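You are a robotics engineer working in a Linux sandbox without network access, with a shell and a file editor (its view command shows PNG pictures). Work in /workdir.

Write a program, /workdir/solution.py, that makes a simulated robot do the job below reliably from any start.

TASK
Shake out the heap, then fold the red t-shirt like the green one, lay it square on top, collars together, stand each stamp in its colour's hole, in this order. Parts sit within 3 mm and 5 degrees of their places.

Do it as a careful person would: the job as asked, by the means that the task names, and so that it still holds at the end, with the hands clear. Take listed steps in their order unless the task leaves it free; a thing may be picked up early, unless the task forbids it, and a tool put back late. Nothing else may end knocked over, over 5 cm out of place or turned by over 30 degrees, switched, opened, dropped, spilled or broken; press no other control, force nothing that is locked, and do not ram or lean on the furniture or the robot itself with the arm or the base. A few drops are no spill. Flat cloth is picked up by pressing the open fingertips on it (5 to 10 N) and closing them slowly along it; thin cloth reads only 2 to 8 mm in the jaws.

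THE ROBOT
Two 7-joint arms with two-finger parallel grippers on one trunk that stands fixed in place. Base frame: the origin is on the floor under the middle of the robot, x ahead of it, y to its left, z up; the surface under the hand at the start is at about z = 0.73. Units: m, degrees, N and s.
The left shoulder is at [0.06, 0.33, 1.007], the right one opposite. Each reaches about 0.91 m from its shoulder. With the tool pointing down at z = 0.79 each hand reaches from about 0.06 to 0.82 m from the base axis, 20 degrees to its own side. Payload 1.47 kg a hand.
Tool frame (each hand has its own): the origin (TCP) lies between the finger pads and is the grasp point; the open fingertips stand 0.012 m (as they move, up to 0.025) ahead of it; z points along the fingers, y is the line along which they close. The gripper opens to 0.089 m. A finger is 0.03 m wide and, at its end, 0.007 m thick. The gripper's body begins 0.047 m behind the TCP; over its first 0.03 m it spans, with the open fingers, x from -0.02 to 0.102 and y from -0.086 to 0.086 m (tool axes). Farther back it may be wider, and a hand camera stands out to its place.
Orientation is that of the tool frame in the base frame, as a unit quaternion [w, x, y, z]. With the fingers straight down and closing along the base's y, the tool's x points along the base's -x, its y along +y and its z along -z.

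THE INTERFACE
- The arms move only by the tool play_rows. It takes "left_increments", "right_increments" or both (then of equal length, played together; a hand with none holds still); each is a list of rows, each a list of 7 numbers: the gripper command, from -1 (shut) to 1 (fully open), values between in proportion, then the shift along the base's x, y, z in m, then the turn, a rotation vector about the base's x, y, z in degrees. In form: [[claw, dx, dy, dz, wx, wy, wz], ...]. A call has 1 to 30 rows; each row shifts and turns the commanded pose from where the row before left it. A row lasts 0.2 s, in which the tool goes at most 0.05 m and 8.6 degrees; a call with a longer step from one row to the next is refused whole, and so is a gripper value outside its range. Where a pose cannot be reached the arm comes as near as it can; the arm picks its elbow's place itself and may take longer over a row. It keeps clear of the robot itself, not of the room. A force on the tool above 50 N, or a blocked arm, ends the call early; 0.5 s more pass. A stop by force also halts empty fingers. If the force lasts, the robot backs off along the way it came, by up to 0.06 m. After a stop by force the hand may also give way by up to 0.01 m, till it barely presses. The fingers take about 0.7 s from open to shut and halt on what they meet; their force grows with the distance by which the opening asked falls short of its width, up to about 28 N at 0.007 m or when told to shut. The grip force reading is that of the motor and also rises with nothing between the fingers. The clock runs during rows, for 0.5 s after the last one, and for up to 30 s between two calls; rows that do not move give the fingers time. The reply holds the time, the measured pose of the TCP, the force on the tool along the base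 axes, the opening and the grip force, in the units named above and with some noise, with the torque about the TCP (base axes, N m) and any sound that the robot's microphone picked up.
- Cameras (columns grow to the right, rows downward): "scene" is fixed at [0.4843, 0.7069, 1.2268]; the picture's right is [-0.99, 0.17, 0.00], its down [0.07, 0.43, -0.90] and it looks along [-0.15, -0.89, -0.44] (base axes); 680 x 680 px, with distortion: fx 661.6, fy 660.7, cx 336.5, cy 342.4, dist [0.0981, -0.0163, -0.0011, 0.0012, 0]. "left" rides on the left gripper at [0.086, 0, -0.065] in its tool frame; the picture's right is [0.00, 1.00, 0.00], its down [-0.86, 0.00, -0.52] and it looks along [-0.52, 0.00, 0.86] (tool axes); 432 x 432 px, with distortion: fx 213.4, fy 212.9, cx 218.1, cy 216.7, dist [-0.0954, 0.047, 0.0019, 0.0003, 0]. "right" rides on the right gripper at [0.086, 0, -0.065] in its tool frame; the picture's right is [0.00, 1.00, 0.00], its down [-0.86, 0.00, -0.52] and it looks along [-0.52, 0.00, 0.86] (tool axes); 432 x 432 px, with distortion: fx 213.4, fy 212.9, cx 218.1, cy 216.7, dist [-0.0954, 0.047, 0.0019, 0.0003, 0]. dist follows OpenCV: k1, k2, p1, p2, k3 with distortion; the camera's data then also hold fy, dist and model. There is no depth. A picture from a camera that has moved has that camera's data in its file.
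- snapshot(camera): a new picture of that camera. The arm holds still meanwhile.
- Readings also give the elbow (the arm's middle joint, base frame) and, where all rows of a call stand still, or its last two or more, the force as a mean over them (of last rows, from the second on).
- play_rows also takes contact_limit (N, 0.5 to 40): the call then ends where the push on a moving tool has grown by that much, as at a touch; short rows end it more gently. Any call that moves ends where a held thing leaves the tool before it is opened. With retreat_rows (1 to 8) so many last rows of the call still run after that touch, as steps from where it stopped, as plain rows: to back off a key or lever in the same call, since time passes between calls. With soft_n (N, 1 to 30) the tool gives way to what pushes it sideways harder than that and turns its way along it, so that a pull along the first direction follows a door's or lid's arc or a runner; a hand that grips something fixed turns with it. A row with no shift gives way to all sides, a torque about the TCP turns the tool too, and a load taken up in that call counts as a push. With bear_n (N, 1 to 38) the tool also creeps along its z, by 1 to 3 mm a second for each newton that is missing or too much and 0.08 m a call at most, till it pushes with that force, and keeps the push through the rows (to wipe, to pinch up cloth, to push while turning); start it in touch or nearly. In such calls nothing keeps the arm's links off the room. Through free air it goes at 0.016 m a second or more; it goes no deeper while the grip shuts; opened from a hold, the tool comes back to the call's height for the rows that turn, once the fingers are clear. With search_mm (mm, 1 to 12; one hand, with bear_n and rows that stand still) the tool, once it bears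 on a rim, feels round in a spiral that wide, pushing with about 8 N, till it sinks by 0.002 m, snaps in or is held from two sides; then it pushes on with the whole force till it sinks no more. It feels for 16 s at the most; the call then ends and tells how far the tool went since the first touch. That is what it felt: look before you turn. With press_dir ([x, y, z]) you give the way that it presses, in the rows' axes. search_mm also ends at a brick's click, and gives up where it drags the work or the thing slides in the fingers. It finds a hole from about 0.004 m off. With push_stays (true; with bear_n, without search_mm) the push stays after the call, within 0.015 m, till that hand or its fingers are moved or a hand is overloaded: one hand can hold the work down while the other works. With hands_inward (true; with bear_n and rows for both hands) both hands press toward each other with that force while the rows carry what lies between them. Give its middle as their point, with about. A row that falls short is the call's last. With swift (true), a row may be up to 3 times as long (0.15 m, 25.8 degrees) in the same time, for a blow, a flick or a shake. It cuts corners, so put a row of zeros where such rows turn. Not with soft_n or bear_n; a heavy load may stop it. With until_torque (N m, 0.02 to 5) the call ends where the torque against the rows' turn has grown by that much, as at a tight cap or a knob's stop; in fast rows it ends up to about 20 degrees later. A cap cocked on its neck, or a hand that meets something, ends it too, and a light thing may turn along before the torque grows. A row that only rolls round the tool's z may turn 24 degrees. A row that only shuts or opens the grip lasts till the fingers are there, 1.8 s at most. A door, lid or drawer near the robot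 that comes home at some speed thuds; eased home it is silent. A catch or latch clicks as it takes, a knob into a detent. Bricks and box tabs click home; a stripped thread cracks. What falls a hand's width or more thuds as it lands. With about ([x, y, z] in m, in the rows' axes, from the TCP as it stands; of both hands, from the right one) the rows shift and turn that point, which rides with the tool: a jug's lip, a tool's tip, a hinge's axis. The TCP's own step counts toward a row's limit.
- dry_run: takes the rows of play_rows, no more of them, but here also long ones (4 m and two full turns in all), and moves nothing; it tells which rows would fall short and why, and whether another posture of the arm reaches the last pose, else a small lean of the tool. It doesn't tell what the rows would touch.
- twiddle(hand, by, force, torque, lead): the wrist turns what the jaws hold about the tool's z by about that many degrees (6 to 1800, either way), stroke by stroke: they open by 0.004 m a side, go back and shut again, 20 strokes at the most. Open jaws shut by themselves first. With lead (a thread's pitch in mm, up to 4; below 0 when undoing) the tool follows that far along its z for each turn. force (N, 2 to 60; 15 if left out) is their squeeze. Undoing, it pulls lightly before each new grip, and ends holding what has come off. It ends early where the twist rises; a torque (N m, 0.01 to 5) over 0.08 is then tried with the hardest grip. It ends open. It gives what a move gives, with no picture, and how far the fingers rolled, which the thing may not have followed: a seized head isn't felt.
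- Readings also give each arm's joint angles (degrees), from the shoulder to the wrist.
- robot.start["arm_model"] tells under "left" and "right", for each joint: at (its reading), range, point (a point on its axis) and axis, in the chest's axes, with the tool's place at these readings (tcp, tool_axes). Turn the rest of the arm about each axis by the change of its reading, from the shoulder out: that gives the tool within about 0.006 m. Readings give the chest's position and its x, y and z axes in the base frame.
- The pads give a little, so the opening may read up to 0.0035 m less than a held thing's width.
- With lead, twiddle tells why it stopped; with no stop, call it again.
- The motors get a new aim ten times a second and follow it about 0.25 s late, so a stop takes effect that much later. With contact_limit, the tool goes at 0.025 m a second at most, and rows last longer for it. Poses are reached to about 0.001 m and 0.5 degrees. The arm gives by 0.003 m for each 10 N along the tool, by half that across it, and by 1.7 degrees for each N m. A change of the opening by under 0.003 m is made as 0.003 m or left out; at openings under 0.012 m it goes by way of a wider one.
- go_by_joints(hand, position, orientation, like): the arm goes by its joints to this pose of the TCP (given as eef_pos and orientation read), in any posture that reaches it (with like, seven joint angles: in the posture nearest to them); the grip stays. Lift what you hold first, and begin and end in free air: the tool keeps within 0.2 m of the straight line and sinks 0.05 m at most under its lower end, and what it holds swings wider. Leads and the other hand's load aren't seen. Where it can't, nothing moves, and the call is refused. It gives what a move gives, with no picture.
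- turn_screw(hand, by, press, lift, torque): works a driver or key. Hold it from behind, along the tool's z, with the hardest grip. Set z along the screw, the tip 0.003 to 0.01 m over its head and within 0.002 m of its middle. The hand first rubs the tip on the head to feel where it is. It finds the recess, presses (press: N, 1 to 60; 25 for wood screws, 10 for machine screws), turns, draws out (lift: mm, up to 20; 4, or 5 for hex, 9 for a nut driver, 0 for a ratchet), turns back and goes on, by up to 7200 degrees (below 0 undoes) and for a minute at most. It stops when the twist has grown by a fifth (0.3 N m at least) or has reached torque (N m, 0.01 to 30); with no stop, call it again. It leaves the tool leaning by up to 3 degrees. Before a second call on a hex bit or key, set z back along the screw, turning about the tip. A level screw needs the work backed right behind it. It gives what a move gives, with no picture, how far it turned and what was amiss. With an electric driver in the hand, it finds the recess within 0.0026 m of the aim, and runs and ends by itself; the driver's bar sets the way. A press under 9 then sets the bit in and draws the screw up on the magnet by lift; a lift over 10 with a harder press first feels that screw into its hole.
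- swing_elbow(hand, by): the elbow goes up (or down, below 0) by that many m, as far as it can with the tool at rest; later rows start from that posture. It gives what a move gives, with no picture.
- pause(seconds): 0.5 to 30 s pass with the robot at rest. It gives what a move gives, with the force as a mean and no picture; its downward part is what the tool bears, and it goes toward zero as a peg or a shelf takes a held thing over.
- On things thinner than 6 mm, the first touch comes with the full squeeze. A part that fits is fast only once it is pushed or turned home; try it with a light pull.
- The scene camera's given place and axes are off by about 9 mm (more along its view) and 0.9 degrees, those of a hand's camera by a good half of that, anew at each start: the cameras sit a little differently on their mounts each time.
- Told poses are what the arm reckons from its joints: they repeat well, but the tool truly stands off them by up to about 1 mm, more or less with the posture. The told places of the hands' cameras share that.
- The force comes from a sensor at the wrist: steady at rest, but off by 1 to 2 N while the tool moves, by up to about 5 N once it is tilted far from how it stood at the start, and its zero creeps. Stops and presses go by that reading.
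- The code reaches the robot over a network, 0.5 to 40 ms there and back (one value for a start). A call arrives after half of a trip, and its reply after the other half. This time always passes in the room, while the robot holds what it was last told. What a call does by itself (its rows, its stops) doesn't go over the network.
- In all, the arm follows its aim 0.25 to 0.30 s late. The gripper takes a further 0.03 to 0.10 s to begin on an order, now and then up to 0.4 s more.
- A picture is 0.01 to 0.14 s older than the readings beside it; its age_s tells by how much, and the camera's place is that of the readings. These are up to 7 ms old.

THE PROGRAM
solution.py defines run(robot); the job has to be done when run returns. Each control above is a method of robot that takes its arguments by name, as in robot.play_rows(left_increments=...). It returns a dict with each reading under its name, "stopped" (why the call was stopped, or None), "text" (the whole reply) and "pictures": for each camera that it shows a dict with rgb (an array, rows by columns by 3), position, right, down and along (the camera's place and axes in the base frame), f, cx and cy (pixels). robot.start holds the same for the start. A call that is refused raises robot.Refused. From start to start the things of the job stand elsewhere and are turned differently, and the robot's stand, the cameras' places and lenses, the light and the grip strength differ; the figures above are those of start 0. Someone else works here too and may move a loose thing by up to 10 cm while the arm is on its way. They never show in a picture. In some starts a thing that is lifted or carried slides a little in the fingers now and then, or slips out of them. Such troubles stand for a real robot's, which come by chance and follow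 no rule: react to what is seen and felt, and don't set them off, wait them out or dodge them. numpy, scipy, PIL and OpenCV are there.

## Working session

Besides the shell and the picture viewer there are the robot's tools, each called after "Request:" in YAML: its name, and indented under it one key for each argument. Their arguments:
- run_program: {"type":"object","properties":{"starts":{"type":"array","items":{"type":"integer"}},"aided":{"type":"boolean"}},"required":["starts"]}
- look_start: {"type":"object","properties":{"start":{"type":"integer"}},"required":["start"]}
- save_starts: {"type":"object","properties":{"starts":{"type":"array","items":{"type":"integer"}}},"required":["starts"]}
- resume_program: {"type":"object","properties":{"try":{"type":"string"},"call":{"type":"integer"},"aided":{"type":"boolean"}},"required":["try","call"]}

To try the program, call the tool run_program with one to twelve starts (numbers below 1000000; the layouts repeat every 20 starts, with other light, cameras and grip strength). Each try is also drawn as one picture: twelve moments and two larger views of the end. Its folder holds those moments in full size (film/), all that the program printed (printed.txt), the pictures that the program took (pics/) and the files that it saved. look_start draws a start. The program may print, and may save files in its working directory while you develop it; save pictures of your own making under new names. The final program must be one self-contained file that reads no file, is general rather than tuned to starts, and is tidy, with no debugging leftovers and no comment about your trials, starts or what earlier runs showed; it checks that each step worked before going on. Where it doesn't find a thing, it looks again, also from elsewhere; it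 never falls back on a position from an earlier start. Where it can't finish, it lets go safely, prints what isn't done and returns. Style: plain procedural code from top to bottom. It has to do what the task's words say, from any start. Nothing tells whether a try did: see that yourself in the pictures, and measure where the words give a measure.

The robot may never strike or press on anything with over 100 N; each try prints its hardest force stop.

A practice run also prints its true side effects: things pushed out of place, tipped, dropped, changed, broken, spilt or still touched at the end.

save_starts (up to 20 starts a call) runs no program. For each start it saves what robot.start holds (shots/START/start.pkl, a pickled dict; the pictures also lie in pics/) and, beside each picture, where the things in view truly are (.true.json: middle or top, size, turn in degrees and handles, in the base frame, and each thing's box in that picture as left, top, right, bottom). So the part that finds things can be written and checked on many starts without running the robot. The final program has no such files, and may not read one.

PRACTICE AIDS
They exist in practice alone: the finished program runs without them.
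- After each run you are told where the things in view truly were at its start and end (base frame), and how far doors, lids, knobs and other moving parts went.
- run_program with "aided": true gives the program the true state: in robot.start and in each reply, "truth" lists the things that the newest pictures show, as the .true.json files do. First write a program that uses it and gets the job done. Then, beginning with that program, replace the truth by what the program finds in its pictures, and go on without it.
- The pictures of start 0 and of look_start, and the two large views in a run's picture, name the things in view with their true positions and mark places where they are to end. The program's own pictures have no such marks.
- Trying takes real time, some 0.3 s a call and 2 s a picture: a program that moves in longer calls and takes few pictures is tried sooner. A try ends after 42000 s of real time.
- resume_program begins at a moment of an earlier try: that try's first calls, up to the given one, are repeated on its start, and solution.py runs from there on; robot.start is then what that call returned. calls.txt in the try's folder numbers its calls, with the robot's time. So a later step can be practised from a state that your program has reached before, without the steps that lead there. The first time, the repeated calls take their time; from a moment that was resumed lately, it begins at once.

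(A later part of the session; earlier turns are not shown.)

View /workdir/tmp/b.png

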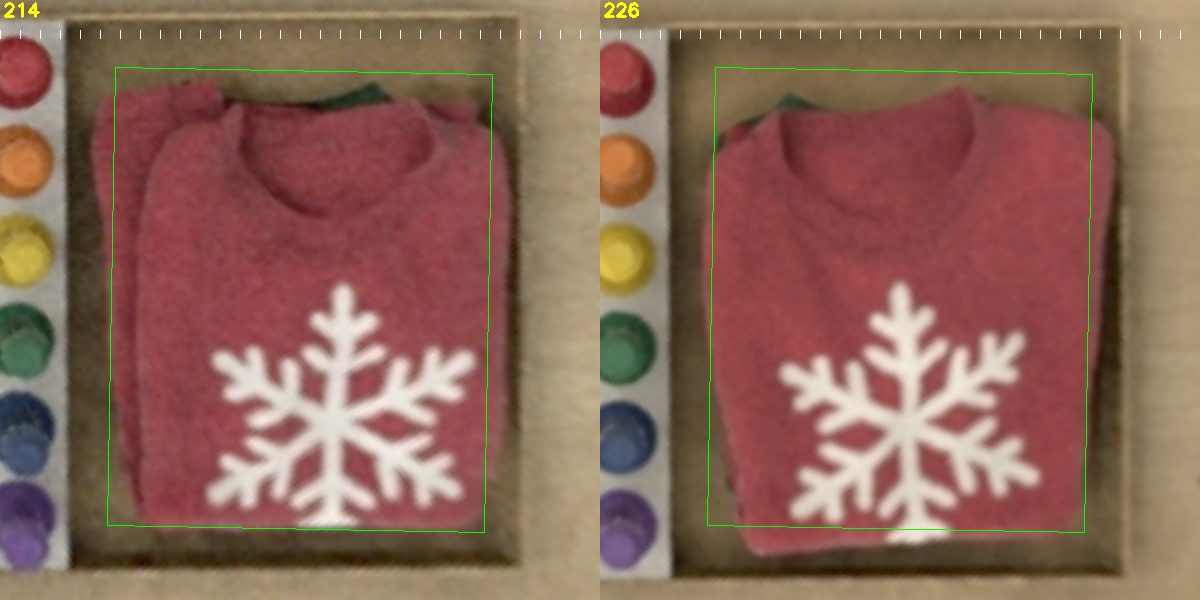

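View /workdir/runs/032_start226/film.png

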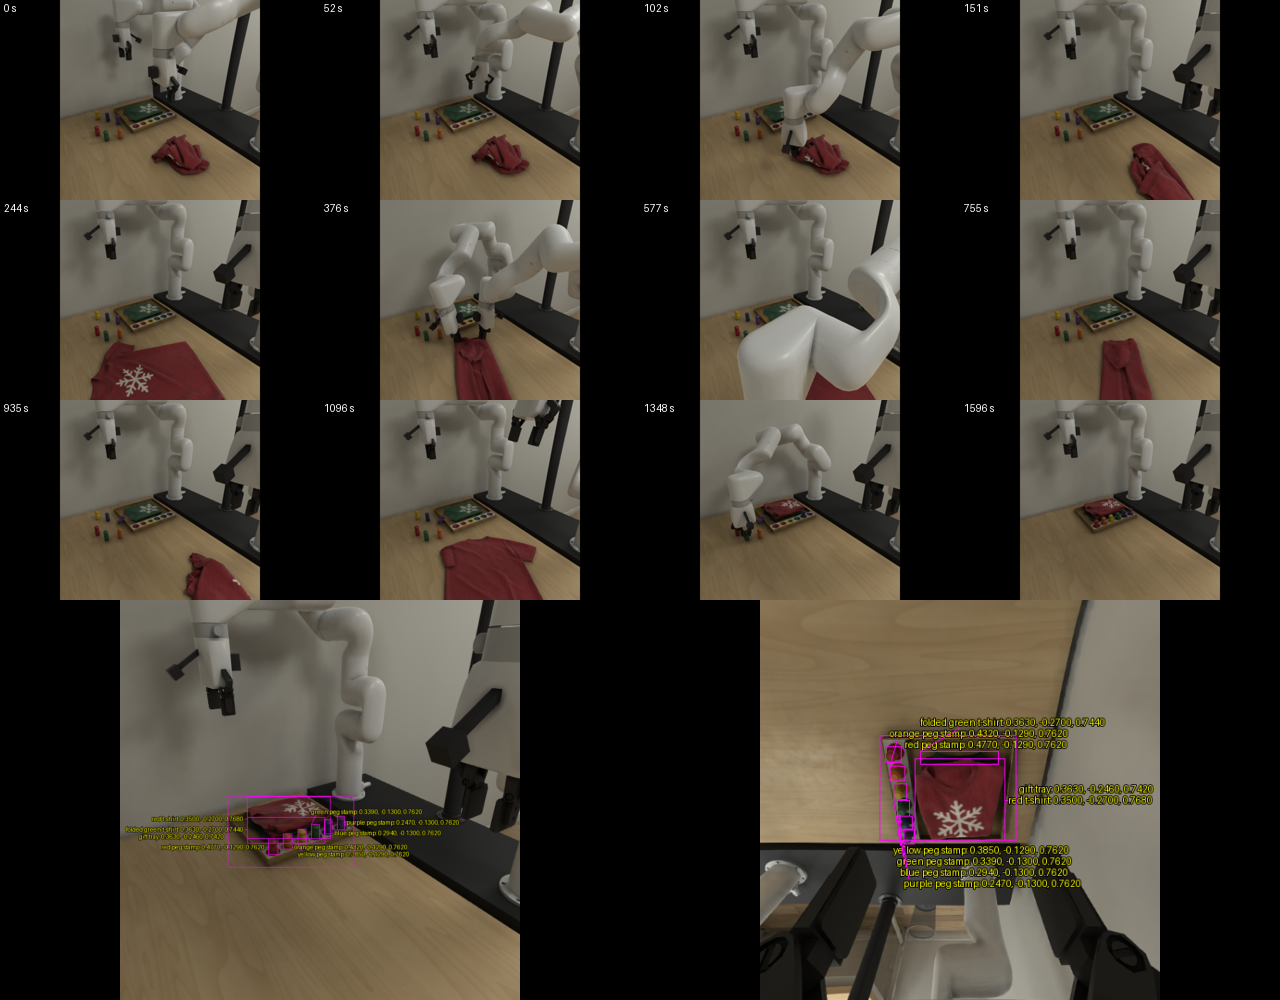

